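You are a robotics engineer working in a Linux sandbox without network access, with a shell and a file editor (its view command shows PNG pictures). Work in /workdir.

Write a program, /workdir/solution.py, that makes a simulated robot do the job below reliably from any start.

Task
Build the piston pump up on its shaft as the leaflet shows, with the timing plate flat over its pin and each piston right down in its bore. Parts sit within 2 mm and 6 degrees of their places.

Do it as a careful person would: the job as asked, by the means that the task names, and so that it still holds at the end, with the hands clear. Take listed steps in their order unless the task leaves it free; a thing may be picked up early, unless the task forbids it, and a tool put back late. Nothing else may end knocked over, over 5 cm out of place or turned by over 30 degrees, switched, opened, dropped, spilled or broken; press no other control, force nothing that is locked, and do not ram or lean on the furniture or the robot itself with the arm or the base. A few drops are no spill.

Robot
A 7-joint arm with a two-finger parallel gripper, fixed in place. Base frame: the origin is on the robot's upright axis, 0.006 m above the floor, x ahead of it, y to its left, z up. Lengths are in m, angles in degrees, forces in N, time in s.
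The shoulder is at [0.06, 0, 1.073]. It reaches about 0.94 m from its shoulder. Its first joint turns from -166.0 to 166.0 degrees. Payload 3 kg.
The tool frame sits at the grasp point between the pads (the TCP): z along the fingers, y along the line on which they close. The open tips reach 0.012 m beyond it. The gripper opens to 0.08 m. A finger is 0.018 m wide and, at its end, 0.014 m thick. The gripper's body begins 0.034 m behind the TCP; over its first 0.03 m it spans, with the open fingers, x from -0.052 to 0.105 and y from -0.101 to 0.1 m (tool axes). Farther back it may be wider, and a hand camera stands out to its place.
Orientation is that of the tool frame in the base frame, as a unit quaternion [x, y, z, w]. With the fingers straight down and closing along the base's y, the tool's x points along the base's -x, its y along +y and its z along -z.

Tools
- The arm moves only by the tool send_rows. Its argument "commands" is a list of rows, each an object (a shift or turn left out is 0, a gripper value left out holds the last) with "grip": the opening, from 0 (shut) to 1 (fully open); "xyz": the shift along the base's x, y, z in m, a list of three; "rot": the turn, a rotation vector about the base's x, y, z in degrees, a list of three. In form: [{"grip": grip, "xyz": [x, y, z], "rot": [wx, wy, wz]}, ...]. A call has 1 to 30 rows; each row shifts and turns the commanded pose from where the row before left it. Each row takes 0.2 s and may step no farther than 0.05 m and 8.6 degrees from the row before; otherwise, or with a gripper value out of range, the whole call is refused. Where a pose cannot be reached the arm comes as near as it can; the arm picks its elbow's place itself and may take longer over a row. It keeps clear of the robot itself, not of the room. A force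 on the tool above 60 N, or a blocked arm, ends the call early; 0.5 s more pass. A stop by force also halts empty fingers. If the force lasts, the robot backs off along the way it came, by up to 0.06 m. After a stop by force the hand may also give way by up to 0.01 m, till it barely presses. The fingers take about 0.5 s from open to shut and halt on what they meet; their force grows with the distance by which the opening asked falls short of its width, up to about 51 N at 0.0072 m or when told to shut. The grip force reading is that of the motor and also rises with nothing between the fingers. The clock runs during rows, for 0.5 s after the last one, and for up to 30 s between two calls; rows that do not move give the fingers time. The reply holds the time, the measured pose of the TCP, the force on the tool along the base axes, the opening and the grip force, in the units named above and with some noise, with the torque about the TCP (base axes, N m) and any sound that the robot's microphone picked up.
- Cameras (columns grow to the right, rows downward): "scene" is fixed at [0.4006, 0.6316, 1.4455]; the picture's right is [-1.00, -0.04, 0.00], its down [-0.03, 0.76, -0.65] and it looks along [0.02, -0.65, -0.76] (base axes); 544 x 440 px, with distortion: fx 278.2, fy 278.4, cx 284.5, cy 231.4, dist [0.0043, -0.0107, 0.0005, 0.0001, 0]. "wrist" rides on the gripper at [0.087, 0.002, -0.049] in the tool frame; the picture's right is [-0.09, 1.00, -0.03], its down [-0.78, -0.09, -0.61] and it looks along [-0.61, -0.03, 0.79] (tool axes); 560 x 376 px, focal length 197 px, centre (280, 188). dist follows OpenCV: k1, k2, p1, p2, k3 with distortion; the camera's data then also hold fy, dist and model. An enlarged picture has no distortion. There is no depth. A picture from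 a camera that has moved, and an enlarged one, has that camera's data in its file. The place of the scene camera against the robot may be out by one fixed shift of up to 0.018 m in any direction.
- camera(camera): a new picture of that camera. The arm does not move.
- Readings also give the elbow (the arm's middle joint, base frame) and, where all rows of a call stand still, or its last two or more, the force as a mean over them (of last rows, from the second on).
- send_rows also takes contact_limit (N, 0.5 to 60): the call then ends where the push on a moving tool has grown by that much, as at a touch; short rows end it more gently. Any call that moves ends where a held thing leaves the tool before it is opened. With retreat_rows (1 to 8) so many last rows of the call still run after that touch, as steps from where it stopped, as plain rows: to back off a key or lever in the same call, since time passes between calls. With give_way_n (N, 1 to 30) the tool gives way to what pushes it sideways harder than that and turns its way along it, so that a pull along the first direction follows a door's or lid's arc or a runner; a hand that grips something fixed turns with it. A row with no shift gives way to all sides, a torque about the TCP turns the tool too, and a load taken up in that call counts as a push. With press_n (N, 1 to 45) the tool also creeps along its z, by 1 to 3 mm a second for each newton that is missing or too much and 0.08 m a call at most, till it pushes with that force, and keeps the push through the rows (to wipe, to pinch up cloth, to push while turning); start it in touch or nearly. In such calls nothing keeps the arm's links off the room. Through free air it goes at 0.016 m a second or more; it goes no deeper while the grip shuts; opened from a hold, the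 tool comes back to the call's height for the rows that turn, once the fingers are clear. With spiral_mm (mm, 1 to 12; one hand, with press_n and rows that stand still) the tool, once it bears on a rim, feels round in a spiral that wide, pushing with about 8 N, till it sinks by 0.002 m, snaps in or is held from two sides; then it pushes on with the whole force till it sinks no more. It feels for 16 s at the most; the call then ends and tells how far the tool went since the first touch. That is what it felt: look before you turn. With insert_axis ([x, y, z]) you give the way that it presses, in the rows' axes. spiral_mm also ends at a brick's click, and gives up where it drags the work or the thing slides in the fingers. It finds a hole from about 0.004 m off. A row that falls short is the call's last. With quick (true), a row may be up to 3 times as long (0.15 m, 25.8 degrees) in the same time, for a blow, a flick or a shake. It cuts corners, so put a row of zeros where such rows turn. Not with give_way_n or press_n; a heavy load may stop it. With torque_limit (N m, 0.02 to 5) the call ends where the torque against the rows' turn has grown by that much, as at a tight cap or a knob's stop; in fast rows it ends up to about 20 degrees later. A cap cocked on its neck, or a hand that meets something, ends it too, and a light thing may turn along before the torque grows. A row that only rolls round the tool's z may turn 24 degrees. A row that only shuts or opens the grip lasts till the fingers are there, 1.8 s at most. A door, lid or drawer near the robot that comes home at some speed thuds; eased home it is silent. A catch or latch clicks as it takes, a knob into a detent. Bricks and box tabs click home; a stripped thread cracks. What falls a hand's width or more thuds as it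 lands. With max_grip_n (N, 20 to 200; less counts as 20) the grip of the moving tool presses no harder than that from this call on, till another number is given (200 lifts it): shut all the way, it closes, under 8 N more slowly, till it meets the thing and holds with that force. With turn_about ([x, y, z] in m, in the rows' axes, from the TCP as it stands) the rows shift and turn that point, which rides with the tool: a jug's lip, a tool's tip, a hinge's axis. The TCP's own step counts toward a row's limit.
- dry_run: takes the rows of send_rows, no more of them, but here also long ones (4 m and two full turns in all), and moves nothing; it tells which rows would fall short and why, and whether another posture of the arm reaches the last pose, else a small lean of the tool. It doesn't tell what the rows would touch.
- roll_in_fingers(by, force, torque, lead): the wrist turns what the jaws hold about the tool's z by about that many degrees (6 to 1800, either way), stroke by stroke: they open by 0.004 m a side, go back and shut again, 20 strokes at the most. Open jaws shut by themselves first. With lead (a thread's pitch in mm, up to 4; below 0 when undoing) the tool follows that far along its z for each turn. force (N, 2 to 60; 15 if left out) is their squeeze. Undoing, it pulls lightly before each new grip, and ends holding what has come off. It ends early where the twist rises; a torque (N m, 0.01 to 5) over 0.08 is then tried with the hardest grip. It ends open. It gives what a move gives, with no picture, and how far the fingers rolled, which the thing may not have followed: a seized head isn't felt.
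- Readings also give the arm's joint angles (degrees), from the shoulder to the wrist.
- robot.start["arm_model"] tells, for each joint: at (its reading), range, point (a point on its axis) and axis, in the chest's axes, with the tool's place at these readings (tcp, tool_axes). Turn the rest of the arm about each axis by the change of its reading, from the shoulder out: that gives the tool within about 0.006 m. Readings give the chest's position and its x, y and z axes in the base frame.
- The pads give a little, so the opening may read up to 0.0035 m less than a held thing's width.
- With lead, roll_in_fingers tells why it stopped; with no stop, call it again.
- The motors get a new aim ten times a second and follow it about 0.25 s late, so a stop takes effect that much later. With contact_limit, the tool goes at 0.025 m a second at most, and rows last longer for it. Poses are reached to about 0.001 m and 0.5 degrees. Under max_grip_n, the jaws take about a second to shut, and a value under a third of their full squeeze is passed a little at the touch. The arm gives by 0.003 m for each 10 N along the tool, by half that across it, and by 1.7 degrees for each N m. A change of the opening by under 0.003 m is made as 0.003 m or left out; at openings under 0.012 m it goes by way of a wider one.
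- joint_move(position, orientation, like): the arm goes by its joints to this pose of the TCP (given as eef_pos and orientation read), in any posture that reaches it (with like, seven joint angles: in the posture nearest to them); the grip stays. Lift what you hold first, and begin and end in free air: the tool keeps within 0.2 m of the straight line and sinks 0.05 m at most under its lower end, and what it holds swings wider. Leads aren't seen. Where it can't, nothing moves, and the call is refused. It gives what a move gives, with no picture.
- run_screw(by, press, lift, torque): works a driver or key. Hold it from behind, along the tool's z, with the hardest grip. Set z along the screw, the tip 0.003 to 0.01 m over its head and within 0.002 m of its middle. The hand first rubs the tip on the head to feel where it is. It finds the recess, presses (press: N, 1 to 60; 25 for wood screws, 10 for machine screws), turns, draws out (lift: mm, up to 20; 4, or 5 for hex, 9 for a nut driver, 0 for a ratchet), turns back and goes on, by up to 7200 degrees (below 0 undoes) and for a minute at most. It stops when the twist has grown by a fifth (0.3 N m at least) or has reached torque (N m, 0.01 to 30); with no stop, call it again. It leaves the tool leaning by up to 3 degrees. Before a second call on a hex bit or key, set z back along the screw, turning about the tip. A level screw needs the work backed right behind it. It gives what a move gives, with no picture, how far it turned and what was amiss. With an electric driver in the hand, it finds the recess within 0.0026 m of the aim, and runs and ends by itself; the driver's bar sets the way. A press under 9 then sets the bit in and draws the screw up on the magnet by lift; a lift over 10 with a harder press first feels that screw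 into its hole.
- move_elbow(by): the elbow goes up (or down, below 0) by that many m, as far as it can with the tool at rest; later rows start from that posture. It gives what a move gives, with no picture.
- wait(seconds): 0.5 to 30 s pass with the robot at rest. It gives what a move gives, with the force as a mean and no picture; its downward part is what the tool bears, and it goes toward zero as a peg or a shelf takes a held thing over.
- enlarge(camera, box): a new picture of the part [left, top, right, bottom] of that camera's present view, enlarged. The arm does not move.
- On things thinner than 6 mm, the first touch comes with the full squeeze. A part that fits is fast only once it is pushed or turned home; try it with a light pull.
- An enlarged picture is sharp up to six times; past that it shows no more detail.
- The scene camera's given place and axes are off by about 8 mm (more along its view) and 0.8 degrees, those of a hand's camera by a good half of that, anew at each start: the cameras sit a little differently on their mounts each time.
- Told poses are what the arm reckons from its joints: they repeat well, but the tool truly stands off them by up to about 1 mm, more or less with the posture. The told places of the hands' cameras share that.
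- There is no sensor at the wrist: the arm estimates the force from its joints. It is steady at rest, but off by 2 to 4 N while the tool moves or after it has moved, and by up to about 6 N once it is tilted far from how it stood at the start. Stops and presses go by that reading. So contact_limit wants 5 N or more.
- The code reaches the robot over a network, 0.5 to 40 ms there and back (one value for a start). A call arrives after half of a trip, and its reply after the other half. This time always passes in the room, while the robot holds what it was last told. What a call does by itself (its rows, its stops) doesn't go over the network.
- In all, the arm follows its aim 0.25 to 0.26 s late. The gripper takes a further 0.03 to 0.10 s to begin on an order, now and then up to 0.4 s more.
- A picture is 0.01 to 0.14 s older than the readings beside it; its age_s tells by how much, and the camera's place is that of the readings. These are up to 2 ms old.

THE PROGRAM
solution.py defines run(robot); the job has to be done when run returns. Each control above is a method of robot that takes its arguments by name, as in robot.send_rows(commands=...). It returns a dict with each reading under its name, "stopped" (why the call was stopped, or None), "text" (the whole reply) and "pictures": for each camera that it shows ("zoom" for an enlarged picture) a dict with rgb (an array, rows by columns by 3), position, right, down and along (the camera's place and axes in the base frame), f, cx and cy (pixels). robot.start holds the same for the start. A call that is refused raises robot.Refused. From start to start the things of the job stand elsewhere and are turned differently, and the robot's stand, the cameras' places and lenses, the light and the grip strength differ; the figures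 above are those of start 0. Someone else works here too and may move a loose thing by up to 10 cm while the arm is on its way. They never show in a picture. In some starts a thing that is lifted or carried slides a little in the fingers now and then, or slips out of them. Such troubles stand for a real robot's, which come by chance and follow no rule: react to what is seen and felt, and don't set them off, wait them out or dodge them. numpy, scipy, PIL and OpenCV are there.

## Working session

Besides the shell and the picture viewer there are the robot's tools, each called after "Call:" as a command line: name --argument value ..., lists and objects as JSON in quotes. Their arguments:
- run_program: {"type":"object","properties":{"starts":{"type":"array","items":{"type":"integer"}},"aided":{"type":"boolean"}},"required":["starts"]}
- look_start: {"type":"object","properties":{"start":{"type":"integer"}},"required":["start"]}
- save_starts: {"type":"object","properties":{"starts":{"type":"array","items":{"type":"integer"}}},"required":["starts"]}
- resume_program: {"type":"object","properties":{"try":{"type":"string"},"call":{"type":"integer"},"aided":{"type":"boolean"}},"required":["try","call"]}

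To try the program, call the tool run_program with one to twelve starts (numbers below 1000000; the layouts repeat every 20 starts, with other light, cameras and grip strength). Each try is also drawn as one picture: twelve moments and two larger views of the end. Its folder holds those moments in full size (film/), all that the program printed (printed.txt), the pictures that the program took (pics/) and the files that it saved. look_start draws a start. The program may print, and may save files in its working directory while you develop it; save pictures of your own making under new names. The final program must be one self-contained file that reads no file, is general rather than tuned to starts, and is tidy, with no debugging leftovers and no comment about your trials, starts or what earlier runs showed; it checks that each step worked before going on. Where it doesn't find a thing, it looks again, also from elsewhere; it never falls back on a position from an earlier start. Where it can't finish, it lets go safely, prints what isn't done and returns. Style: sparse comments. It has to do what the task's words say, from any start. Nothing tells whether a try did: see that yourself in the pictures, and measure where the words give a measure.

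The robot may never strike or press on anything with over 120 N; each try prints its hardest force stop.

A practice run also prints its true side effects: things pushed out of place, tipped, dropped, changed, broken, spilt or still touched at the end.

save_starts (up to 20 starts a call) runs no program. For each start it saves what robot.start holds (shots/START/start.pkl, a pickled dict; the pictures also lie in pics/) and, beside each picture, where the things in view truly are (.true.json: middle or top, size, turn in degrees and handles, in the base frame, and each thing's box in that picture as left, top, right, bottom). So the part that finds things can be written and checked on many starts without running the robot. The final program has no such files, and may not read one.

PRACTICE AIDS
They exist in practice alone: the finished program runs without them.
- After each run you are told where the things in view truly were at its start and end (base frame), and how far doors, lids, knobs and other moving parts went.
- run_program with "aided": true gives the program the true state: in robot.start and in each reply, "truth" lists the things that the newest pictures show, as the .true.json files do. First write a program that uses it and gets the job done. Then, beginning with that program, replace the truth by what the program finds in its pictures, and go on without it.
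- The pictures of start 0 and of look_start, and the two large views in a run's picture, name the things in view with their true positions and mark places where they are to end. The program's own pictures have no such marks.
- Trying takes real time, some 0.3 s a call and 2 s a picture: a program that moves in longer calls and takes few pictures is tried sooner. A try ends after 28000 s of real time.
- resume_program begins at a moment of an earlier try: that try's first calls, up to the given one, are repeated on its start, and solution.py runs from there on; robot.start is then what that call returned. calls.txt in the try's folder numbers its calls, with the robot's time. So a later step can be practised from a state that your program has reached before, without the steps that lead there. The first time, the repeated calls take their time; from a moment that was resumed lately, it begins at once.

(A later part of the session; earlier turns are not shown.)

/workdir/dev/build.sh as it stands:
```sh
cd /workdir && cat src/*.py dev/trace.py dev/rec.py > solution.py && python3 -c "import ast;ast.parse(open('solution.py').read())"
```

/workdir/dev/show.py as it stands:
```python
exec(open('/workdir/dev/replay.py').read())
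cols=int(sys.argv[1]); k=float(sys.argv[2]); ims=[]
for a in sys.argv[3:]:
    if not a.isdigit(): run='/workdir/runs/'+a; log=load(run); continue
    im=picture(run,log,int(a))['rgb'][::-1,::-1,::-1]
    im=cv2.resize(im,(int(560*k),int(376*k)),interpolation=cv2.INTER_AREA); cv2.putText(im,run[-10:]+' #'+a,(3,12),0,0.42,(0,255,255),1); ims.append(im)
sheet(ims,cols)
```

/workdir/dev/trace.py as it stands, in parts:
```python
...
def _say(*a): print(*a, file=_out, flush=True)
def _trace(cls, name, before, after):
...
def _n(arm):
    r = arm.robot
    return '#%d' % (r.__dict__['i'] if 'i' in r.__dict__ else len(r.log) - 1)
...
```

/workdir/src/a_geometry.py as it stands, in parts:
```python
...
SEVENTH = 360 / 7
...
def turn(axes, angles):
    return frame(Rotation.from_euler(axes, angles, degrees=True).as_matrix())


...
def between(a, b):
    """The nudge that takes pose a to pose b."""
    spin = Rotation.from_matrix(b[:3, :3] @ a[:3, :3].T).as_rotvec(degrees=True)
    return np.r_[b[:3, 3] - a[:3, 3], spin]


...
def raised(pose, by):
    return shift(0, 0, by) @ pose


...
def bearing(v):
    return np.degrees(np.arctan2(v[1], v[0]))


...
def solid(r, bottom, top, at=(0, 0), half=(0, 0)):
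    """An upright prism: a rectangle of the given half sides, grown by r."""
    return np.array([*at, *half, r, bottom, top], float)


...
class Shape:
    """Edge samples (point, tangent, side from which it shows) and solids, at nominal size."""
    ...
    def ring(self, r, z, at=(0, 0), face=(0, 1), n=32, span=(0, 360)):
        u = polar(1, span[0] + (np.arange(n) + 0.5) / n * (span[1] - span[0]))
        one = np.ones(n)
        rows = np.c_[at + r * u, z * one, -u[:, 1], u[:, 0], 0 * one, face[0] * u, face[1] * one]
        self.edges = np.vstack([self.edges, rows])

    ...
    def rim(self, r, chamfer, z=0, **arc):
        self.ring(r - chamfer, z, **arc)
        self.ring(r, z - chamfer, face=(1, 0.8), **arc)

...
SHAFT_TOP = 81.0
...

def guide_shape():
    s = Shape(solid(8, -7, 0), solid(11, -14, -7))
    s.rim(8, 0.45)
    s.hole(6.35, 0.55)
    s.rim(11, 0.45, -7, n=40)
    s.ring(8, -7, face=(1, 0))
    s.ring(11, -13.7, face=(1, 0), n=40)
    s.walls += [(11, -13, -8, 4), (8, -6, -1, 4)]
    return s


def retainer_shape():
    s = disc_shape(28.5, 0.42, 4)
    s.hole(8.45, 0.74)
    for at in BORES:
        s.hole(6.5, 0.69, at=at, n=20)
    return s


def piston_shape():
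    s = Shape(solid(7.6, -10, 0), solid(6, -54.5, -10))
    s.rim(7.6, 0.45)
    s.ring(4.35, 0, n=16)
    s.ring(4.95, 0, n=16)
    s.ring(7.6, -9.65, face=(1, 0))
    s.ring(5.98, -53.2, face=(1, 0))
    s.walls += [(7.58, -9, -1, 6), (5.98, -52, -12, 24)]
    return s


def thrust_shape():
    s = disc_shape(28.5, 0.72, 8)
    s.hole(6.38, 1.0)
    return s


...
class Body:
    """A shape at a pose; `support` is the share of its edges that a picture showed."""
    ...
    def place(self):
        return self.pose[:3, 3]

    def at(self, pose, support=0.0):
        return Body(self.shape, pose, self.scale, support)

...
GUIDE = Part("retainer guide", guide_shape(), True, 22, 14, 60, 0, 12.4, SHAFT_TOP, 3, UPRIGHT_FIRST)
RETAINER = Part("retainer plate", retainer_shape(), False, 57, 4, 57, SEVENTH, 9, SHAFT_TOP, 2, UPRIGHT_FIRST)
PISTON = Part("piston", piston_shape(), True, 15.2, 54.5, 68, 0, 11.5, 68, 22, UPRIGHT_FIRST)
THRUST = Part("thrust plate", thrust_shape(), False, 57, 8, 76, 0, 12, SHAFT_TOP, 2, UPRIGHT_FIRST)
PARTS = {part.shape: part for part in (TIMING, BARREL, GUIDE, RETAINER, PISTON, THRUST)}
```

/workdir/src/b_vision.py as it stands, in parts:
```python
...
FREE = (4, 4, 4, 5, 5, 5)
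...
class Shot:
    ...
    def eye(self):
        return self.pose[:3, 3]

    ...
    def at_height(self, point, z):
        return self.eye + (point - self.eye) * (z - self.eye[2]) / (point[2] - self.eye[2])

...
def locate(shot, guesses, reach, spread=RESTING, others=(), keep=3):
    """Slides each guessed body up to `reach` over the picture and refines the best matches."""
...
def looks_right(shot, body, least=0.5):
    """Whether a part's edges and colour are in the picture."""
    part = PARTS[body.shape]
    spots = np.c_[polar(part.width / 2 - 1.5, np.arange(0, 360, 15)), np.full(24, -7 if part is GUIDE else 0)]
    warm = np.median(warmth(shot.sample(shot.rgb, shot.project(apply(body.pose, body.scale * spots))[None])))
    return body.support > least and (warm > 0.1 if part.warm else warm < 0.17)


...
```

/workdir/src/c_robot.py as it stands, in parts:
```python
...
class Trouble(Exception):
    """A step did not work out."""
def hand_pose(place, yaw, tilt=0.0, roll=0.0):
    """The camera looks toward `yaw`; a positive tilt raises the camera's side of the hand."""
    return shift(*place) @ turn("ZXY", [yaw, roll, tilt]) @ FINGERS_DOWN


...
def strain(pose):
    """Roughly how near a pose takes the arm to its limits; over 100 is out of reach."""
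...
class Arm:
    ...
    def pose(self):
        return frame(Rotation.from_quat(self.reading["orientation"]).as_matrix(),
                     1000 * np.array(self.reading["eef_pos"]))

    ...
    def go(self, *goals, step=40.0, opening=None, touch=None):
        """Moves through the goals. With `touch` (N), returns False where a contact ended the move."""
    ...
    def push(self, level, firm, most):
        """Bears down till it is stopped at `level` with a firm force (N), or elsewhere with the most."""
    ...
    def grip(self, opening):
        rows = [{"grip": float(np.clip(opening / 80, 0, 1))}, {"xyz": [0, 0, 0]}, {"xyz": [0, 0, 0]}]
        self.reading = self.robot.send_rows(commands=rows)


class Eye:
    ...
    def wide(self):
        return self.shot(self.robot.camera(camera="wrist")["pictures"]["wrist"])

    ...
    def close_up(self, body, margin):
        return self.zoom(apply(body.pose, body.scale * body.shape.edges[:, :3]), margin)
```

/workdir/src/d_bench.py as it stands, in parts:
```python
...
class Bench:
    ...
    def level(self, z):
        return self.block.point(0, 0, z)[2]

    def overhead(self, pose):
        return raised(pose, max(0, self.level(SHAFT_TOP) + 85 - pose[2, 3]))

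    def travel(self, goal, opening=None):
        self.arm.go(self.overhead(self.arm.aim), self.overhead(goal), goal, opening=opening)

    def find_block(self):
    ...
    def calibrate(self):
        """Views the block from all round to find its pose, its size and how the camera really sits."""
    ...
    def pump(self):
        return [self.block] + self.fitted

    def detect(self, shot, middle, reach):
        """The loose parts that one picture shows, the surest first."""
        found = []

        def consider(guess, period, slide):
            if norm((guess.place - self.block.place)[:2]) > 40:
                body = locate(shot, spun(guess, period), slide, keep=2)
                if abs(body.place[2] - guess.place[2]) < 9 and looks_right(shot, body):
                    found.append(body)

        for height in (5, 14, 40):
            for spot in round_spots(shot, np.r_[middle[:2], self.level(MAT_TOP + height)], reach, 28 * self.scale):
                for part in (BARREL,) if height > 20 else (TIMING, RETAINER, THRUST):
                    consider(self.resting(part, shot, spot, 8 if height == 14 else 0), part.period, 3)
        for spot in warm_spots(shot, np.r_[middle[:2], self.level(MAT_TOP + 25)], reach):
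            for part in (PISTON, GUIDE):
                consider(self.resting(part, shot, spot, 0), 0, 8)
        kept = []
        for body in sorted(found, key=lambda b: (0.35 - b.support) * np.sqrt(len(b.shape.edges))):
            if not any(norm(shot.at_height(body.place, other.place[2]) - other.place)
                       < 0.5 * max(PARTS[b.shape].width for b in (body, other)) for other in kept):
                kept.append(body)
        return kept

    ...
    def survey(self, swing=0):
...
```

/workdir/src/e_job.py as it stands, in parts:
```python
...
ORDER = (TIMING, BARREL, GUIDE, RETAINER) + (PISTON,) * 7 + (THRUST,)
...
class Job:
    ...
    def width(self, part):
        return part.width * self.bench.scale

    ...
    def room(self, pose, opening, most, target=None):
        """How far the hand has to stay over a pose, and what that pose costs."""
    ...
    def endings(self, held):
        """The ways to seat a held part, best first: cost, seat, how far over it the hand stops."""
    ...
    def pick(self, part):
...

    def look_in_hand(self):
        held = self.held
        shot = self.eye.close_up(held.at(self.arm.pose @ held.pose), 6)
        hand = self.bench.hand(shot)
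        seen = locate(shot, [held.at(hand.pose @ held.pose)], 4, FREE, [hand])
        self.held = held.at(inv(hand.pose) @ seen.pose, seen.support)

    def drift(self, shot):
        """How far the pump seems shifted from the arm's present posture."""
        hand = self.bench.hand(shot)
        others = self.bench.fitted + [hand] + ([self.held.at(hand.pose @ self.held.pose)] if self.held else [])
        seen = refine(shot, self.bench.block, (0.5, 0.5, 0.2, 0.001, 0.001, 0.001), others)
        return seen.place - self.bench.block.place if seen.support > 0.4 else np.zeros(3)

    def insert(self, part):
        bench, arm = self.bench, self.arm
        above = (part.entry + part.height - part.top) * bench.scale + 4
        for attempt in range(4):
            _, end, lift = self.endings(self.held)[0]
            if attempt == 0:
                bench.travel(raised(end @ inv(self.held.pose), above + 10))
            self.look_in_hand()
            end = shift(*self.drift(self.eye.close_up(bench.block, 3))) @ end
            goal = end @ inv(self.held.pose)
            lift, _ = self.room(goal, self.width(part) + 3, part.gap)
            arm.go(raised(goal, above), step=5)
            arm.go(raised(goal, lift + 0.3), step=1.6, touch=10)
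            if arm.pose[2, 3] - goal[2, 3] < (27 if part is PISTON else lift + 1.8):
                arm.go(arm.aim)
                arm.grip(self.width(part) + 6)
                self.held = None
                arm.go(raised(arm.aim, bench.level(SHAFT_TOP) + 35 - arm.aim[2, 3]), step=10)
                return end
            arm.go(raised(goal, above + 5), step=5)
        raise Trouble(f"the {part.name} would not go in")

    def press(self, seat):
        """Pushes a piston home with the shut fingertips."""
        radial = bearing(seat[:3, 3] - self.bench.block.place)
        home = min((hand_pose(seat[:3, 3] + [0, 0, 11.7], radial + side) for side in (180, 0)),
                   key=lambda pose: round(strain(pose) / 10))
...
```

View /workdir/dev/m.png

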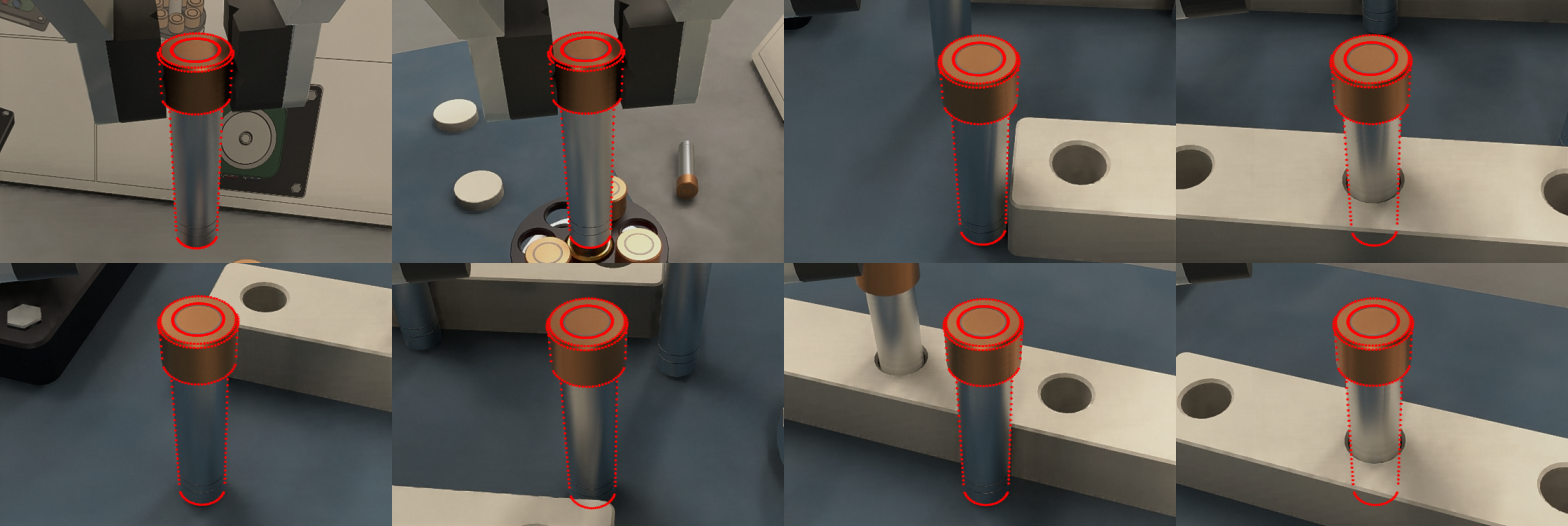

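```bash
cd /workdir && python3 - <<'E'
p='src/a_geometry.py'; s=open(p).read()
old=s[s.index("def guide_shape"):s.index("def retainer_shape")]
s=s.replace(old,'''def guide_shape():
    s = Shape(solid(8.25, -6, 0), solid(11, -14, -6))
    s.rim(8.25, 0.72)
    s.ring(6.34, -0.62, face=(-1, 0.8))
    s.rim(11, 0.42, -6, n=40)
    s.ring(8.25, -6, face=(1, 0))
    s.ring(11, -13.75, face=(1, 0), n=40)
    s.walls += [(11, -13, -7, 4), (8.25, -5, -1, 4)]
    return s


''')
old=s[s.index("def piston_shape"):s.index("def thrust_shape")]
s=s.replace(old,'''def piston_shape():
    s = Shape(solid(7.6, -10, 0), solid(6, -55, -10))
    s.rim(7.68, 0.5)
    s.ring(4.3, 0, n=16)
    s.ring(4.9, 0, n=16)
    s.ring(7.6, -9.8, face=(1, 0))
    s.ring(6, -53.4, face=(1, 0))
    s.walls += [(7.6, -9, -1, 6), (6, -52, -12, 24)]
    return s


''')
s=s.replace("False, 57, 4, 57, SEVENTH","False, 57, 4, 58, SEVENTH").replace("15.2, 54.5, 68, 0, 11.5, 68,","15.2, 55, 69, 0, 11.5, 69,").replace("57, 8, 76,","57, 8, 77,")
open(p,'w').write(s)
p='src/b_vision.py'; s=open(p).read()
s=s.replace("-7 if part is GUIDE","-6 if part is GUIDE")
open(p,'w').write(s)

p='src/d_bench.py'; s=open(p).read()
s=s.replace('''    def detect(self''','''    def follow(self, held=None):
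        """Measures the pump anew from the arm's present posture."""
        shot = self.eye.close_up(self.block, 3)
        hand = self.hand(shot)
        screens = [hand] + ([held.at(hand.pose @ held.pose)] if held else [])
        seen = locate(shot, [self.block], 6, SLIDING, self.fitted + screens)
        if seen.support > 0.35:
            moved = seen.pose @ inv(self.block.pose)
            self.block, self.fitted = seen, [body.at(moved @ body.pose) for body in self.fitted]
        return shot, screens

    def detect(self''')
open(p,'w').write(s)
p='src/b_vision.py'; s=open(p).read()
s=s.replace("FREE = ","SLIDING = (3, 3, 0.001, 0.001, 0.001, 0.5)\nFREE = ")
open(p,'w').write(s)

p='src/e_job.py'; s=open(p).read()
s=s[:s.index("    def look_in_hand")]+'''    def look_in_hand(self):
        """Measures how the part sits between the fingers."""
        expected = self.held.at(self.arm.pose @ self.held.pose)
        for margin, slide, swings in ((6, 4, [0]), (25, 15, range(-60, 61, 4))):
            shot = self.eye.close_up(expected, margin)
            hand = self.bench.hand(shot)
            guesses = [self.held.at(hand.pose @ turn("y", a) @ self.held.pose) for a in swings]
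            seen = locate(shot, guesses, slide, FREE, [hand])
            if seen.support > 0.5:
                break
        else:
            raise Trouble(f"the {PARTS[seen.shape].name} can't be made out in the fingers")
        height = (hand.pose @ self.held.pose)[2, 3]
        if abs(seen.place[2] - height) < 0.8:
            seen.pose[:3, 3] = shot.at_height(seen.place, height)
        self.held = seen.at(inv(hand.pose) @ seen.pose, seen.support)

    def insert(self, part):
        bench, arm = self.bench, self.arm
        above = (part.entry + part.height - part.top) * bench.scale + 4
        _, end, _ = self.endings(self.held)[0]
        bench.travel(raised(end @ inv(self.held.pose), above + 10))
        on_block = inv(bench.block.pose) @ end
        for attempt in range(5):
            self.look_in_hand()
            bench.follow(self.held)
            end = bench.block.pose @ on_block
            goal = end @ inv(self.held.pose)
            lift, _ = self.room(goal, self.width(part) + 3, part.gap)
            arm.go(raised(goal, above), step=5)
            arm.go(raised(goal, lift + 0.3), step=1.6, touch=13)
            if arm.pose[2, 3] - goal[2, 3] < (26 if part is PISTON else lift + 1.8):
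                arm.go(arm.aim)
                arm.grip(self.width(part) + 6)
                self.held = None
                arm.go(raised(arm.aim, bench.level(SHAFT_TOP) + 40 - arm.aim[2, 3]), step=10)
                return end
            arm.go(raised(goal, above + 5), step=5)
        raise Trouble(f"the {part.name} would not go in")

    def press(self, seat):
        """Pushes a piston home with the shut fingertips."""
        radial = bearing(seat[:3, 3] - self.bench.block.place)
        home = min((hand_pose(seat[:3, 3] + [0, 0, 11.7], radial + side) for side in (180, 0)),
                   key=lambda pose: strain(pose) + norm(between(self.arm.aim, pose)[3:]) / 10)
        self.arm.go(raised(home, 42))
        self.arm.grip(0)
        self.arm.go(home, step=4, touch=6)
        self.arm.push(home[2, 3], 18, 46)
        proud = self.arm.pose[2, 3] - home[2, 3]
        self.arm.go(raised(home, 42), step=10)
        return proud

    def check(self, part, end):
        guess = Body(part.shape, end, self.bench.scale)
        shot = self.eye.close_up(guess, 8)
        seen = locate(shot, [guess], 1, FREE, self.bench.pump() + [self.bench.hand(shot)])
        self.bench.fitted.append(seen)

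    def run(self):
        self.bench.find_block()
        self.bench.calibrate()
        self.bench.survey()
        for part in ORDER:
            for attempt in range(4):
                try:
                    self.pick(part)
                    break
                except Trouble as trouble:
                    print(trouble)
                    if self.held:
                        raise
                    self.arm.go(self.bench.overhead(self.arm.aim), step=15)
            end = self.insert(part)
            if part is PISTON:
                self.press(end)
            self.check(part, end)
        self.arm.go(self.bench.overhead(self.arm.aim))


def run(robot):
    job = Job(robot)
    try:
        job.run()
    except Trouble as trouble:
        print(trouble)
        job.eye.wide()
        robot.wait(seconds=3)
        job.eye.wide()
'''
open(p,'w').write(s)
p='dev/trace.py'; s=open(p).read()
s+='''_trace(Bench, 'follow', lambda s, *a: s.block, lambda s, b, r, *a: _say(_n(s.arm), '  follow', between(b.pose, s.block.pose)[[0, 1, 5]], 'sup %.2f' % (s.block.support if s.block is not b else 0)))
'''
open(p,'w').write(s)
E
sh dev/build.sh
```

```text
(no output)
```

Call:
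run_program --starts '[1,2,3,4,5,6,7,8]' --aided true

```text
start 1: the program ran to its end; ended at 298 s after 201 calls; force stops 0; side effects: none; picture: runs/012_start1/film.png
truly, at the start (base frame, m): timing plate middle [0.544, 0.38, 0.764], turned -16.0 degrees; piston barrel middle [0.555, 0.119, 0.773], turned -39.0 degrees; retainer guide middle [0.474, 0.336, 0.761], turned -55.0 degrees; retainer plate middle [0.489, 0.46, 0.763], turned -45.0 degrees; thrust plate middle [0.77, -0.056, 0.765], turned -56.0 degrees; slipper piston middle [0.705, 0.15, 0.78], turned -56.0 degrees; slipper piston middle [0.663, 0.085, 0.78], turned -31.0 degrees; slipper piston middle [0.755, 0.077, 0.78], turned -56.0 degrees; slipper piston middle [0.782, -0.002, 0.78], turned 35.0 degrees; slipper piston middle [0.615, 0.075, 0.78], turned 56.0 degrees; slipper piston middle [0.684, 0.038, 0.78], turned 81.0 degrees; slipper piston middle [0.638, -0.056, 0.78], turned -158.0 degrees
truly, at the end (base frame, m): timing plate middle [0.653, 0.267, 0.797], turned -56.0 degrees; piston barrel middle [0.652, 0.268, 0.82], turned -56.0 degrees; retainer plate middle [0.652, 0.268, 0.849], turned -55.0 degrees; thrust plate middle [0.77, -0.056, 0.765], turned -56.0 degrees; slipper piston middle [0.705, 0.15, 0.78], turned -56.0 degrees; slipper piston middle [0.663, 0.084, 0.78], turned -36.0 degrees; slipper piston middle [0.755, 0.077, 0.78], turned -56.0 degrees; slipper piston middle [0.782, -0.002, 0.78], turned 35.0 degrees; slipper piston middle [0.644, 0.252, 0.834], turned 56.0 degrees; slipper piston middle [0.684, 0.038, 0.78], turned 81.0 degrees; slipper piston middle [0.67, 0.263, 0.834], turned -29.0 degrees; piston pump board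 middle [0.582, 0.22, 0.76], turned -56.0 degrees; port block middle [0.653, 0.268, 0.813], turned -56.0 degrees; leaflet middle [0.795, 0.474, 0.879], turned -47.0 degrees
stopped in row 4: the held thing left the tool; the commanded pose is now the measured one

start 2: the program ran to its end; ended at 553 s after 377 calls; force stops 0; side effects: none; picture: runs/012_start2/film.png
truly, at the start (base frame, m): timing plate middle [0.377, 0.541, 0.75], turned 1.0 degrees; piston barrel middle [0.443, 0.388, 0.759], turned -25.0 degrees; retainer guide middle [0.275, 0.436, 0.746], turned -79.0 degrees; retainer plate middle [0.299, 0.603, 0.749], turned -28.0 degrees; thrust plate middle [0.734, 0.194, 0.751], turned -10.0 degrees; slipper piston middle [0.606, 0.364, 0.766], turned -39.0 degrees; slipper piston middle [0.641, 0.335, 0.766], turned -39.0 degrees; slipper piston middle [0.714, 0.343, 0.766], turned -159.0 degrees; slipper piston middle [0.666, 0.245, 0.766], turned -44.0 degrees; slipper piston middle [0.567, 0.255, 0.766], turned 169.0 degrees; slipper piston middle [0.582, 0.209, 0.766], turned 178.0 degrees; slipper piston middle [0.636, 0.17, 0.766], turned 85.0 degrees
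truly, at the end (base frame, m): timing plate middle [0.519, 0.464, 0.784], turned -39.0 degrees; piston barrel middle [0.519, 0.464, 0.807], turned -39.0 degrees; retainer plate middle [0.519, 0.464, 0.837], turned -39.0 degrees; thrust plate middle [0.519, 0.463, 0.853], turned 16.0 degrees; slipper piston middle [0.502, 0.456, 0.822], turned -116.0 degrees; slipper piston middle [0.502, 0.472, 0.822], turned -82.0 degrees; slipper piston middle [0.531, 0.449, 0.822], turned 19.0 degrees; slipper piston middle [0.515, 0.446, 0.822], turned 172.0 degrees; port block middle [0.519, 0.464, 0.8], turned -39.0 degrees; piston pump board middle [0.464, 0.395, 0.745], turned -39.0 degrees; leaflet middle [0.699, 0.667, 0.864], turned -26.0 degrees
the barrel is no longer where it was

start 3: the program ran to its end; ended at 155 s after 85 calls; force stops 0; side effects: pp valve is still touched; picture: runs/012_start3/film.png
truly, at the start (base frame, m): timing plate middle [0.432, 0.375, 0.761], turned 3.0 degrees; piston barrel middle [0.487, 0.169, 0.77], turned 29.0 degrees; retainer guide middle [0.422, 0.122, 0.757], turned 65.0 degrees; retainer plate middle [0.353, 0.435, 0.76], turned -26.0 degrees; thrust plate middle [0.795, 0.034, 0.762], turned -2.0 degrees; slipper piston middle [0.665, 0.204, 0.777], turned -37.0 degrees; slipper piston middle [0.701, 0.176, 0.777], turned -37.0 degrees; slipper piston middle [0.737, 0.149, 0.777], turned -37.0 degrees; slipper piston middle [0.696, 0.096, 0.777], turned 53.0 degrees; slipper piston middle [0.629, 0.094, 0.777], turned -93.0 degrees; slipper piston middle [0.657, 0.039, 0.777], turned 108.0 degrees; slipper piston middle [0.689, 0.006, 0.777], turned 144.0 degrees
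truly, at the end (base frame, m): timing plate middle [0.574, 0.299, 0.886], turned 118.0 degrees; piston barrel middle [0.487, 0.169, 0.77], turned 29.0 degrees; retainer guide middle [0.422, 0.122, 0.757], turned 65.0 degrees; retainer plate middle [0.353, 0.435, 0.76], turned -26.0 degrees; thrust plate middle [0.795, 0.034, 0.762], turned -2.0 degrees; slipper piston middle [0.665, 0.204, 0.777], turned -37.0 degrees; slipper piston middle [0.701, 0.176, 0.777], turned -37.0 degrees; slipper piston middle [0.737, 0.149, 0.777], turned -37.0 degrees; slipper piston middle [0.696, 0.096, 0.777], turned 53.0 degrees; slipper piston middle [0.628, 0.094, 0.777], turned -93.0 degrees; slipper piston middle [0.657, 0.039, 0.777], turned 108.0 degrees; slipper piston middle [0.689, 0.006, 0.777], turned 144.0 degrees; port block middle [0.575, 0.301, 0.811], turned -37.0 degrees; piston pump board middle [0.522, 0.232, 0.756], turned -37.0 degrees; leaflet middle [0.644, 0.532, 0.875], turned -41.0 degrees
the timing plate would not go in

start 4: the program ran to its end; ended at 247 s after 166 calls; force stops 0; side effects: pp piston4 is still touched; picture: runs/012_start4/film.png
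truly, at the start (base frame, m): timing plate middle [0.365, 0.57, 0.766], turned 5.0 degrees; piston barrel middle [0.308, 0.385, 0.775], turned 62.0 degrees; retainer guide middle [0.241, 0.595, 0.762], turned 56.0 degrees; retainer plate middle [0.286, 0.625, 0.765], turned -24.0 degrees; thrust plate middle [0.742, 0.249, 0.767], turned -86.0 degrees; slipper piston middle [0.597, 0.415, 0.782], turned -35.0 degrees; slipper piston middle [0.633, 0.389, 0.782], turned -35.0 degrees; slipper piston middle [0.669, 0.364, 0.782], turned -35.0 degrees; slipper piston middle [0.737, 0.35, 0.782], turned 42.0 degrees; slipper piston middle [0.52, 0.265, 0.782], turned 1.0 degrees; slipper piston middle [0.593, 0.263, 0.782], turned -152.0 degrees; slipper piston middle [0.648, 0.198, 0.782], turned 71.0 degrees; piston pump board middle [0.458, 0.435, 0.761], turned -35.0 degrees; port block middle [0.506, 0.505, 0.815], turned -35.0 degrees
truly, at the end (base frame, m): timing plate middle [0.506, 0.505, 0.799], turned -35.0 degrees; piston barrel middle [0.507, 0.505, 0.821], turned 68.0 degrees; retainer guide middle [0.507, 0.505, 0.847], turned 112.0 degrees; retainer plate middle [0.507, 0.505, 0.85], turned -34.0 degrees; thrust plate middle [0.742, 0.249, 0.767], turned -86.0 degrees; slipper piston middle [0.597, 0.415, 0.782], turned -35.0 degrees; slipper piston middle [0.633, 0.389, 0.782], turned -35.0 degrees; slipper piston middle [0.669, 0.364, 0.782], turned -35.0 degrees; slipper piston middle [0.737, 0.35, 0.782], turned 42.0 degrees; slipper piston middle [0.501, 0.523, 0.897], turned 31.0 degrees; slipper piston middle [0.593, 0.263, 0.782], turned -152.0 degrees; slipper piston middle [0.648, 0.198, 0.782], turned 71.0 degrees; port block middle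 [0.506, 0.505, 0.815], turned -35.0 degrees; piston pump board middle [0.458, 0.435, 0.761], turned -35.0 degrees; leaflet middle [0.635, 0.702, 0.881], turned -43.0 degrees
the piston would not go in

start 5: the program ran to its end; ended at 544 s after 402 calls; force stops 0; side effects: none; picture: runs/012_start5/film.png
truly, at the start (base frame, m): timing plate middle [0.595, 0.342, 0.759], turned -19.0 degrees; piston barrel middle [0.456, 0.287, 0.768], turned -95.0 degrees; retainer guide middle [0.58, 0.254, 0.755], turned 57.0 degrees; retainer plate middle [0.547, 0.424, 0.758], turned -48.0 degrees; thrust plate middle [0.79, -0.1, 0.76], turned -59.0 degrees; slipper piston middle [0.691, 0.106, 0.775], turned 15.0 degrees; slipper piston middle [0.762, 0.069, 0.775], turned -59.0 degrees; slipper piston middle [0.784, 0.031, 0.775], turned -59.0 degrees; slipper piston middle [0.863, -0.035, 0.775], turned 4.0 degrees; slipper piston middle [0.657, -0.006, 0.775], turned -57.0 degrees; slipper piston middle [0.679, -0.042, 0.775], turned -128.0 degrees; slipper piston middle [0.712, -0.053, 0.775], turned -52.0 degrees
truly, at the end (base frame, m): timing plate middle [0.696, 0.225, 0.791], turned -60.0 degrees; piston barrel middle [0.696, 0.225, 0.813], turned -112.0 degrees; retainer plate middle [0.696, 0.225, 0.842], turned -60.0 degrees; thrust plate middle [0.695, 0.225, 0.858], turned -29.0 degrees; slipper piston middle [0.684, 0.238, 0.828], turned -84.0 degrees; slipper piston middle [0.686, 0.21, 0.828], turned -79.0 degrees; slipper piston middle [0.701, 0.208, 0.828], turned 18.0 degrees; port block middle [0.696, 0.225, 0.807], turned -59.0 degrees; piston pump board middle [0.623, 0.182, 0.754], turned -59.0 degrees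; leaflet middle [0.956, 0.291, 0.874], turned -58.0 degrees

start 6: the program ran to its end; ended at 259 s after 179 calls; force stops 0; side effects: pp piston5 is still touched; picture: runs/012_start6/film.png
truly, at the start (base frame, m): timing plate middle [0.473, 0.322, 0.756], turned -4.0 degrees; piston barrel middle [0.414, 0.154, 0.765], turned 91.0 degrees; retainer guide middle [0.457, 0.109, 0.752], turned 138.0 degrees; retainer plate middle [0.403, 0.39, 0.755], turned -33.0 degrees; thrust plate middle [0.785, -0.06, 0.757], turned -44.0 degrees; slipper piston middle [0.679, 0.13, 0.772], turned -44.0 degrees; slipper piston middle [0.711, 0.099, 0.772], turned -44.0 degrees; slipper piston middle [0.744, 0.068, 0.772], turned -44.0 degrees; slipper piston middle [0.783, 0.061, 0.772], turned 101.0 degrees; slipper piston middle [0.621, -0.012, 0.772], turned 78.0 degrees; slipper piston middle [0.661, -0.033, 0.772], turned -128.0 degrees; slipper piston middle [0.696, -0.035, 0.772], turned -20.0 degrees; port block middle [0.603, 0.234, 0.805], turned -44.0 degrees; piston pump board middle [0.544, 0.173, 0.751], turned -44.0 degrees; leaflet middle [0.79, 0.369, 0.87], turned -51.0 degrees
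truly, at the end (base frame, m): timing plate middle [0.603, 0.234, 0.789], turned -44.0 degrees; piston barrel middle [0.604, 0.234, 0.812], turned 110.0 degrees; retainer guide middle [0.603, 0.234, 0.838], turned 147.0 degrees; retainer plate middle [0.604, 0.234, 0.841], turned -44.0 degrees; thrust plate middle [0.785, -0.06, 0.757], turned -44.0 degrees; slipper piston middle [0.679, 0.13, 0.772], turned -44.0 degrees; slipper piston middle [0.711, 0.099, 0.772], turned -44.0 degrees; slipper piston middle [0.744, 0.067, 0.772], turned -44.0 degrees; slipper piston middle [0.783, 0.061, 0.772], turned 101.0 degrees; slipper piston middle [0.598, 0.216, 0.826], turned 136.0 degrees; slipper piston middle [0.588, 0.244, 0.834], turned 175.0 degrees; slipper piston middle [0.696, -0.035, 0.772], turned -20.0 degrees; port block middle [0.603, 0.234, 0.805], turned -44.0 degrees; piston pump board middle [0.544, 0.173, 0.751], turned -44.0 degrees; leaflet middle [0.79, 0.369, 0.87], turned -51.0 degrees
the arm fell short of its goal

start 7: the program ran to its end; ended at 47 s after 41 calls; force stops 0; side effects: none; picture: runs/012_start7/film.png
truly, at the start (base frame, m): timing plate middle [0.581, 0.405, 0.76], turned -19.0 degrees; piston barrel middle [0.391, 0.333, 0.769], turned -82.0 degrees; retainer guide middle [0.384, 0.492, 0.757], turned 6.0 degrees; retainer plate middle [0.533, 0.484, 0.759], turned -48.0 degrees; thrust plate middle [0.777, -0.024, 0.761], turned -59.0 degrees; slipper piston middle [0.725, 0.177, 0.776], turned -59.0 degrees; slipper piston middle [0.748, 0.141, 0.776], turned -59.0 degrees; slipper piston middle [0.77, 0.104, 0.776], turned -59.0 degrees; slipper piston middle [0.791, 0.031, 0.776],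 turned 134.0 degrees; slipper piston middle [0.657, 0.094, 0.776], turned -50.0 degrees; slipper piston middle [0.652, -0.01, 0.776], turned -177.0 degrees; slipper piston middle [0.688, -0.019, 0.776], turned 145.0 degrees
truly, at the end (base frame, m): timing plate middle [0.581, 0.405, 0.76], turned -19.0 degrees; piston barrel middle [0.391, 0.333, 0.769], turned -82.0 degrees; retainer guide middle [0.384, 0.492, 0.757], turned 6.0 degrees; retainer plate middle [0.533, 0.484, 0.759], turned -48.0 degrees; thrust plate middle [0.777, -0.024, 0.761], turned -59.0 degrees; slipper piston middle [0.725, 0.177, 0.776], turned -59.0 degrees; slipper piston middle [0.748, 0.141, 0.776], turned -59.0 degrees; slipper piston middle [0.77, 0.104, 0.776], turned -59.0 degrees; slipper piston middle [0.791, 0.031, 0.776], turned 134.0 degrees; slipper piston middle [0.657, 0.094, 0.776], turned -50.0 degrees; slipper piston middle [0.652, -0.01, 0.776], turned -177.0 degrees; slipper piston middle [0.688, -0.019, 0.776], turned 145.0 degrees; leaflet middle [0.896, 0.461, 0.875], turned -71.0 degrees; port block middle [0.68, 0.292, 0.807], turned -59.0 degrees; piston pump board middle [0.611, 0.249, 0.756], turned -59.0 degrees
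the arm fell short of its goal

start 8: the program crashed; ended at 374 s after 257 calls; force stops 0; side effects: none; picture: runs/012_start8/film.png
truly, at the start (base frame, m): timing plate middle [0.502, 0.464, 0.755], turned 2.0 degrees; piston barrel middle [0.333, 0.376, 0.764], turned 98.0 degrees; retainer guide middle [0.329, 0.511, 0.751], turned 175.0 degrees; retainer plate middle [0.425, 0.524, 0.754], turned -27.0 degrees; thrust plate middle [0.854, 0.114, 0.756], turned -38.0 degrees; slipper piston middle [0.728, 0.293, 0.771], turned -38.0 degrees; slipper piston middle [0.764, 0.265, 0.771], turned -38.0 degrees; slipper piston middle [0.799, 0.238, 0.771], turned -38.0 degrees; slipper piston middle [0.85, 0.236, 0.771], turned 21.0 degrees; slipper piston middle [0.673, 0.204, 0.771], turned 98.0 degrees; slipper piston middle [0.727, 0.158, 0.771], turned 90.0 degrees; slipper piston middle [0.8, 0.135, 0.771], turned 166.0 degrees; piston pump board middle [0.589, 0.321, 0.75], turned -38.0 degrees
truly, at the end (base frame, m): timing plate middle [0.641, 0.389, 0.788], turned -37.0 degrees; piston barrel middle [0.642, 0.389, 0.81], turned 64.0 degrees; retainer plate middle [0.642, 0.389, 0.84], turned -38.0 degrees; thrust plate middle [0.854, 0.114, 0.756], turned -38.0 degrees; slipper piston middle [0.728, 0.293, 0.771], turned -38.0 degrees; slipper piston middle [0.764, 0.265, 0.771], turned -38.0 degrees; slipper piston middle [0.799, 0.238, 0.771], turned -38.0 degrees; slipper piston middle [0.85, 0.236, 0.771], turned 21.0 degrees; port block middle [0.642, 0.389, 0.804], turned -38.0 degrees; piston pump board middle [0.589, 0.322, 0.75], turned -38.0 degrees; leaflet middle [0.67, 0.621, 0.869], turned -40.0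 degrees
the piston is no longer where it was
the piston is no longer where it was
the piston is no longer where it was
the piston is no longer where it was
Traceback (most recent call last):
  File "solution.py", line 1110, in run
    try: _run(r)
         ~~~~^^^
  File "solution.py", line 1047, in run
    job.run()
    ~~~~~~~^^
  File "solution.py", line 1037, in run
    end = self.insert(part)
  File "solution.py", line 984, in insert
    _, end, _ = self.endings(self.held)[0]
                ~~~~~~~~~~~~^^^^^^^^^^^
  File "solution.py", line 892, in endings
    part, options = PARTS[held.shape], []
                          ^^^^^^^^^^
AttributeError: 'NoneType' object has no attribute 'shape'
```

```bash
cd /workdir; for s in 1 3 4 6 7 8; do echo "== $s"; head -2 runs/012_start$s/trace.txt | cut -c1-260; tail -n 17 runs/012_start$s/trace.txt | grep -v -e survey -e '^block' | cut -c1-250; done
```

```text
== 1
block [652.93 267.28 794.43] -55.75 0.9658 [-0.22 -3.01 -4.38  0.07 -0.12 -0.14]
#39 survey [('timi', 0.75), ('reta', 0.72), (' guide', 0.79), ('barr', 0.78), ('pist', 0.72), ('pist', 0.67), ('pist', 0.59), ('pist', 0.54), ('pist', 0.71), ('pist', 0.7), ('thru', 0.72), ('pist', 0.73)]
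#143   down ok [0.55 0.39 0.07] [0.6, 0.0, 3.9]
#149   down TOUCH [0.4  0.11 1.13] [0.2, 2.2, 1.3]
#153   push [-6.1, -1.7, 20.7]
#154   pressed 0.12969919725242107
#155   check [ 0.24 -0.32  0.18 -1.22 -0.22 -1.27] sup 0.56
#163   down ok [-0.54  0.15 -0.17] [-0.4, 0.9, 0.0]
#167 PICKED piston sup 0.00 w 13.8 [638. -56. 832.  39.  -0.  -0.]
#169   in hand [ 0.73  0.51 -0.    0.85  0.15  4.24] sup 0.62 w 13.8
#170   follow [ 0.25 -0.09 -0.01] sup 0.80
#173   down ok [0.3  0.5  1.43] [2.6, 1.4, 5.5]
#179   down ok [0.2  0.41 1.73] [0.7, 0.2, 4.4]
#183   push [-4.3, -1.3, 24.6]
#184   pressed 0.029700071438014675
#185   check [ 0.17  0.6  -0.16 -1.14  0.12 -0.78] sup 0.54
#193   down ok [-0.53  1.12 -0.24] [0.4, 1.0, 1.5]
#197 PICKED piston sup 0.00 w 13.7 [663.  85. 832.  64.  -0.   0.]
#198   TROUBLE stopped in row 4: the held thing left the tool; the commanded pose is now the measured one [662.  85. 947.  64.  -0.  -0.] stopped in row 4: the held thing left the tool; the commanded pose is now the measured one
== 3
block [575.15 301.3  791.63] 117.72 0.9952 [ 0.92 -5.38  2.66  0.14 -0.12  0.07]
#39 survey [('thru', 0.69), ('pist', 0.64), ('pist', 0.6), ('pist', 0.54), ('barr', 0.63), ('pist', 0.57), ('pist', 0.55), ('pist', 0.55), ('timi', 0.59), ('reta', 0.51)]
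#47   down ok [-1.34 -0.93  0.95] [2.0, 1.3, 1.6]
#51 PICKED timing plate sup 0.00 w 55.4 [434. 376. 799.  26.  45.  -0.]
#53   in hand [-0.27 -0.41 -0.27 -0.11  0.45 -0.28] sup 0.72 w 55.4
#54   follow [ 0.11 -0.29  0.5 ] sup 0.51
#57   down ok [-0.19  0.12  4.34] [2.7, 3.0, 6.5]
#59   in hand [-0.02  0.02 -0.02  0.04  0.47  0.12] sup 0.72 w 55.4
#60   follow [ 0.07  0.19 -0.4 ] sup 0.49
#63   down ok [-0.57 -0.23  4.34] [2.4, 2.3, 7.8]
#65   in hand [-0.01 -0.01 -0.   -0.03  0.25 -0.07] sup 0.72 w 55.4
#66   follow [-0.01 -0.11 -0.3 ] sup 0.48
#69   down ok [-0.59 -0.27  4.34] [1.9, 0.6, 8.5]
#71   in hand [-0.01 -0.   -0.01 -0.08  0.24 -0.01] sup 0.71 w 55.4
#72   follow [-0.15  0.03 -0.16] sup 0.47
#75   down ok [-0.38 -0.35  4.34] [0.5, 2.1, 7.3]
#77   in hand [-0.02 -0.01 -0.02 -0.12  0.16 -0.19] sup 0.70 w 55.4
#78   follow [-0.04 -0.11  0.64] sup 0.46
#81   down ok [-0.45 -0.06  4.45] [1.4, 1.4, 5.8]
== 4
block [506.92 504.62 795.46] -34.88 0.962 [-1.07  3.71 -6.25  0.04  0.28 -0.17]
#39 survey [('timi', 0.7), ('reta', 0.67), (' guide', 0.7), ('barr', 0.82), ('pist', 0.55), ('pist', 0.52), ('pist', 0.51), ('pist', 0.65), ('thru', 0.72), ('pist', 0.68), ('pist', 0.63), ('pist', 0.51)]
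#133   down ok [ 0.62  0.28 -1.15] [0.1, 0.1, 0.4]
#137 PICKED piston sup 0.00 w 13.5 [521. 265. 833.  77.  -0.   0.]
#139   in hand [ 0.48 -0.93 -0.   -2.62  0.19  0.23] sup 0.66 w 13.5
#140   follow [ 0.09  0.31 -0.04] sup 0.71
#142   down TOUCH [ 0.83  0.11 24.36] [-2.1, -0.5, 2.0]
#144   in hand [ 0.07  0.   -0.   -0.23  0.09  0.27] sup 0.64 w 13.5
#145   follow [ 0.   -0.11 -0.02] sup 0.74
#147   down TOUCH [ 0.54  0.15 24.66] [0.4, -1.2, 0.2]
#149   in hand [ 0.04  0.02 -0.   -0.07  0.09  0.9 ] sup 0.66 w 13.7
#150   follow [ 0.21  0.15 -0.01] sup 0.70
#152   down TOUCH [ 0.53 -0.04 24.32] [-0.1, -0.8, 1.1]
#154   in hand [ 0.05 -0.01  0.   -0.1  -0.03 -0.03] sup 0.66 w 13.7
#155   follow [-0.3   0.01  0.04] sup 0.72
#157   down TOUCH [ 0.76 -0.09 24.28] [-0.4, 0.0, 0.8]
#159   in hand [ 0.05  0.   -0.   -0.04  0.03  0.06] sup 0.64 w 13.7
#160   follow [ 0.02  0.02 -0.01] sup 0.72
#162   down TOUCH [ 0.55  0.05 24.56] [-3.0, -1.4, 0.9]
== 6
block [603.04 234.59 786.07] -43.89 0.9717 [-0.24 -4.12 -4.01  0.46 -0.12 -0.01]
#39 survey [('reta', 0.72), ('timi', 0.72), ('barr', 0.8), (' guide', 0.79), ('pist', 0.57), ('pist', 0.56), ('pist', 0.55), ('pist', 0.51), ('pist', 0.65), ('pist', 0.55), ('thru', 0.7), ('pist', 0.73)]
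#121   follow [-0.07  0.08  0.03] sup 0.69
#123   down ok [-0.72  0.46 -0.11] [0.0, 0.7, 1.2]
#127   check [-0.61  0.52 -0.07 -0.   -0.   -0.19] sup 0.75
#135   down ok [-0.13  0.    0.69] [0.1, 0.7, 1.2]
#139 PICKED piston sup 0.00 w 13.6 [621. -11. 824.  13.  -0.   0.]
#141   in hand [-0.96  0.15  0.01  0.23  0.18 -0.06] sup 0.65 w 13.6
#142   follow [-0.3  -0.11 -0.03] sup 0.74
#145   down ok [0.21 0.   2.36] [1.2, 0.9, 9.5]
#151   down TOUCH [0.13 0.05 4.58] [-1.3, 1.1, 2.4]
#156   push [-8.2, -2.5, 25.7]
#157   pressed 0.5788924745040731
#158   check [ 0.86 -0.71  0.29 -0.71  0.07  0.19] sup 0.55
#166   down ok [-0.26 -1.03  0.42] [0.8, -0.1, 1.6]
#170 PICKED piston sup 0.00 w 13.6 [662. -32. 824.  26.  -0.   0.]
#172   in hand [-0.22 -0.64 -0.   -0.54  0.09 -0.89] sup 0.65 w 13.6
#173   follow [ 0.08 -0.02  0.02] sup 0.78
#176   TROUBLE the arm fell short of its goal [587. 245. 861. -32.  -0.   0.] chest axes: [[1.0, 0.0, 0.0002], [0.0, 1.0, 0.0001], [-0.0002, -0.0001, 1.0]]
== 7
block [681.17 291.4  789.48] -133.51 0.9253 [ 2.57  1.89  1.63 -0.05  0.14  0.42]
#38   TROUBLE the arm fell short of its goal [694. 480. 952. -43.  10.  -0.] chest axes: [[1.0, 0.0001, 0.0], [-0.0001, 1.0, 0.0], [0.0, 0.0, 1.0]]
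#38   TROUBLE the arm fell short of its goal [694. 480. 952. -43.  10.  -0.] chest axes: [[1.0, 0.0001, 0.0], [-0.0001, 1.0, 0.0], [0.0, 0.0, 1.0]]
== 8
block [641.84 388.98 785.6 ] -38.04 0.9733 [ -3.66   6.45 -15.63  -0.04  -0.44   0.16]
#39 survey [('timi', 0.75), ('reta', 0.72), (' guide', 0.72), ('barr', 0.82), ('pist', 0.76), ('pist', 0.66), ('pist', 0.62), ('pist', 0.58), ('pist', 0.56), ('thru', 0.71), ('pist', 0.55)]
#178 PICKED piston sup 0.00 w 13.8 [727. 158. 823.  64.  -0.   0.]
#180   in hand [-0.24  0.36  0.    0.93  0.11  0.2 ] sup 0.68 w 13.8
#181   follow [-0.08  0.14 -0.04] sup 0.82
#184   down ok [0.48 0.26 2.21] [0.4, -0.9, 6.0]
#190   down TOUCH [0.51 0.59 4.94] [-2.4, 0.9, 0.3]
#196   push [-9.1, -2.6, 22.8]
#197   pressed -0.059088614979259546
#198   check [ 0.47 -0.06  0.14 -0.18  0.35  0.4 ] sup 0.59
#206   down ok [-0.03 -0.43 -0.02] [-1.6, 0.4, -0.2]
#210 PICKED piston sup 0.00 w 13.7 [800. 135. 823.  51.  -0.   0.]
#212   in hand [ 0.85 -0.21  0.   -0.03  0.11  1.11] sup 0.62 w 13.7
#213   follow [0.38 0.07 0.01] sup 0.82
#216   down ok [ 0.28 -0.22  0.84] [-2.7, 0.2, 4.6]
#222   down TOUCH [-0.23 -0.5   1.84] [-2.8, 0.0, 1.0]
#227   push [-6.7, -3.7, 22.5]
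#228   pressed -0.1591205875081414
#229   check [ 0.1   0.15  0.   -1.69 -1.32 -0.75] sup 0.52
```

```bash
cd /workdir && sed -n 228,258p runs/012_start8/calls.txt | grep -v -e send_rows -e dry | tr '\n' ';'; sed -n 1,9p runs/012_start3/calls.txt| tr '\n' ';'; sed -n 195,202p runs/012_start1/calls.txt| tr '\n' ';'; sed -n 60,78p runs/012_start2/calls.txt| tr '\n' ';'; grep -h "PICKED barrel" runs/012_start2/trace.txt
```

```text
229 334.3 s enlarge;232 338.8 s enlarge;235 342.6 s enlarge;239 348.0 s enlarge;242 351.5 s enlarge;246 357.7 s enlarge;249 362.6 s enlarge;253 367.9 s enlarge;256 371.6 s enlarge;1 2.3 s send_rows;2 2.3 s camera;3 2.4 s enlarge;4 2.9 s dry_run;5 4.8 s send_rows;6 4.8 s enlarge;7 5.0 s dry_run;8 7.9 s send_rows;9 7.9 s enlarge;195 290.0 s send_rows;196 291.3 s send_rows;197 293.2 s send_rows;198 294.5 s send_rows;199 294.6 s camera;200 298.1 s wait;201 298.1 s camera;60 85.6 s send_rows;61 85.7 s enlarge;62 85.8 s dry_run;63 89.2 s send_rows;64 89.2 s enlarge;65 90.4 s dry_run;66 92.6 s send_rows;67 92.6 s enlarge;68 95.6 s send_rows;69 98.3 s send_rows;70 98.3 s enlarge;71 99.2 s enlarge;72 102.7 s send_rows;73 102.7 s enlarge;74 103.9 s enlarge;75 107.2 s send_rows;76 107.2 s enlarge;77 107.7 s enlarge;78 110.9 s send_rows;#92 PICKED barrel sup 0.00 w 55.2 [375. 409. 805. 103.  -0.   0.]
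```

```bash
cd /workdir && python3 dev/show.py 3 0.9 012_start8 232 235 242 012_start3 3 012_start7 3 012_start1 199 012_start2 64 67 70
```

```text
(no output)
```

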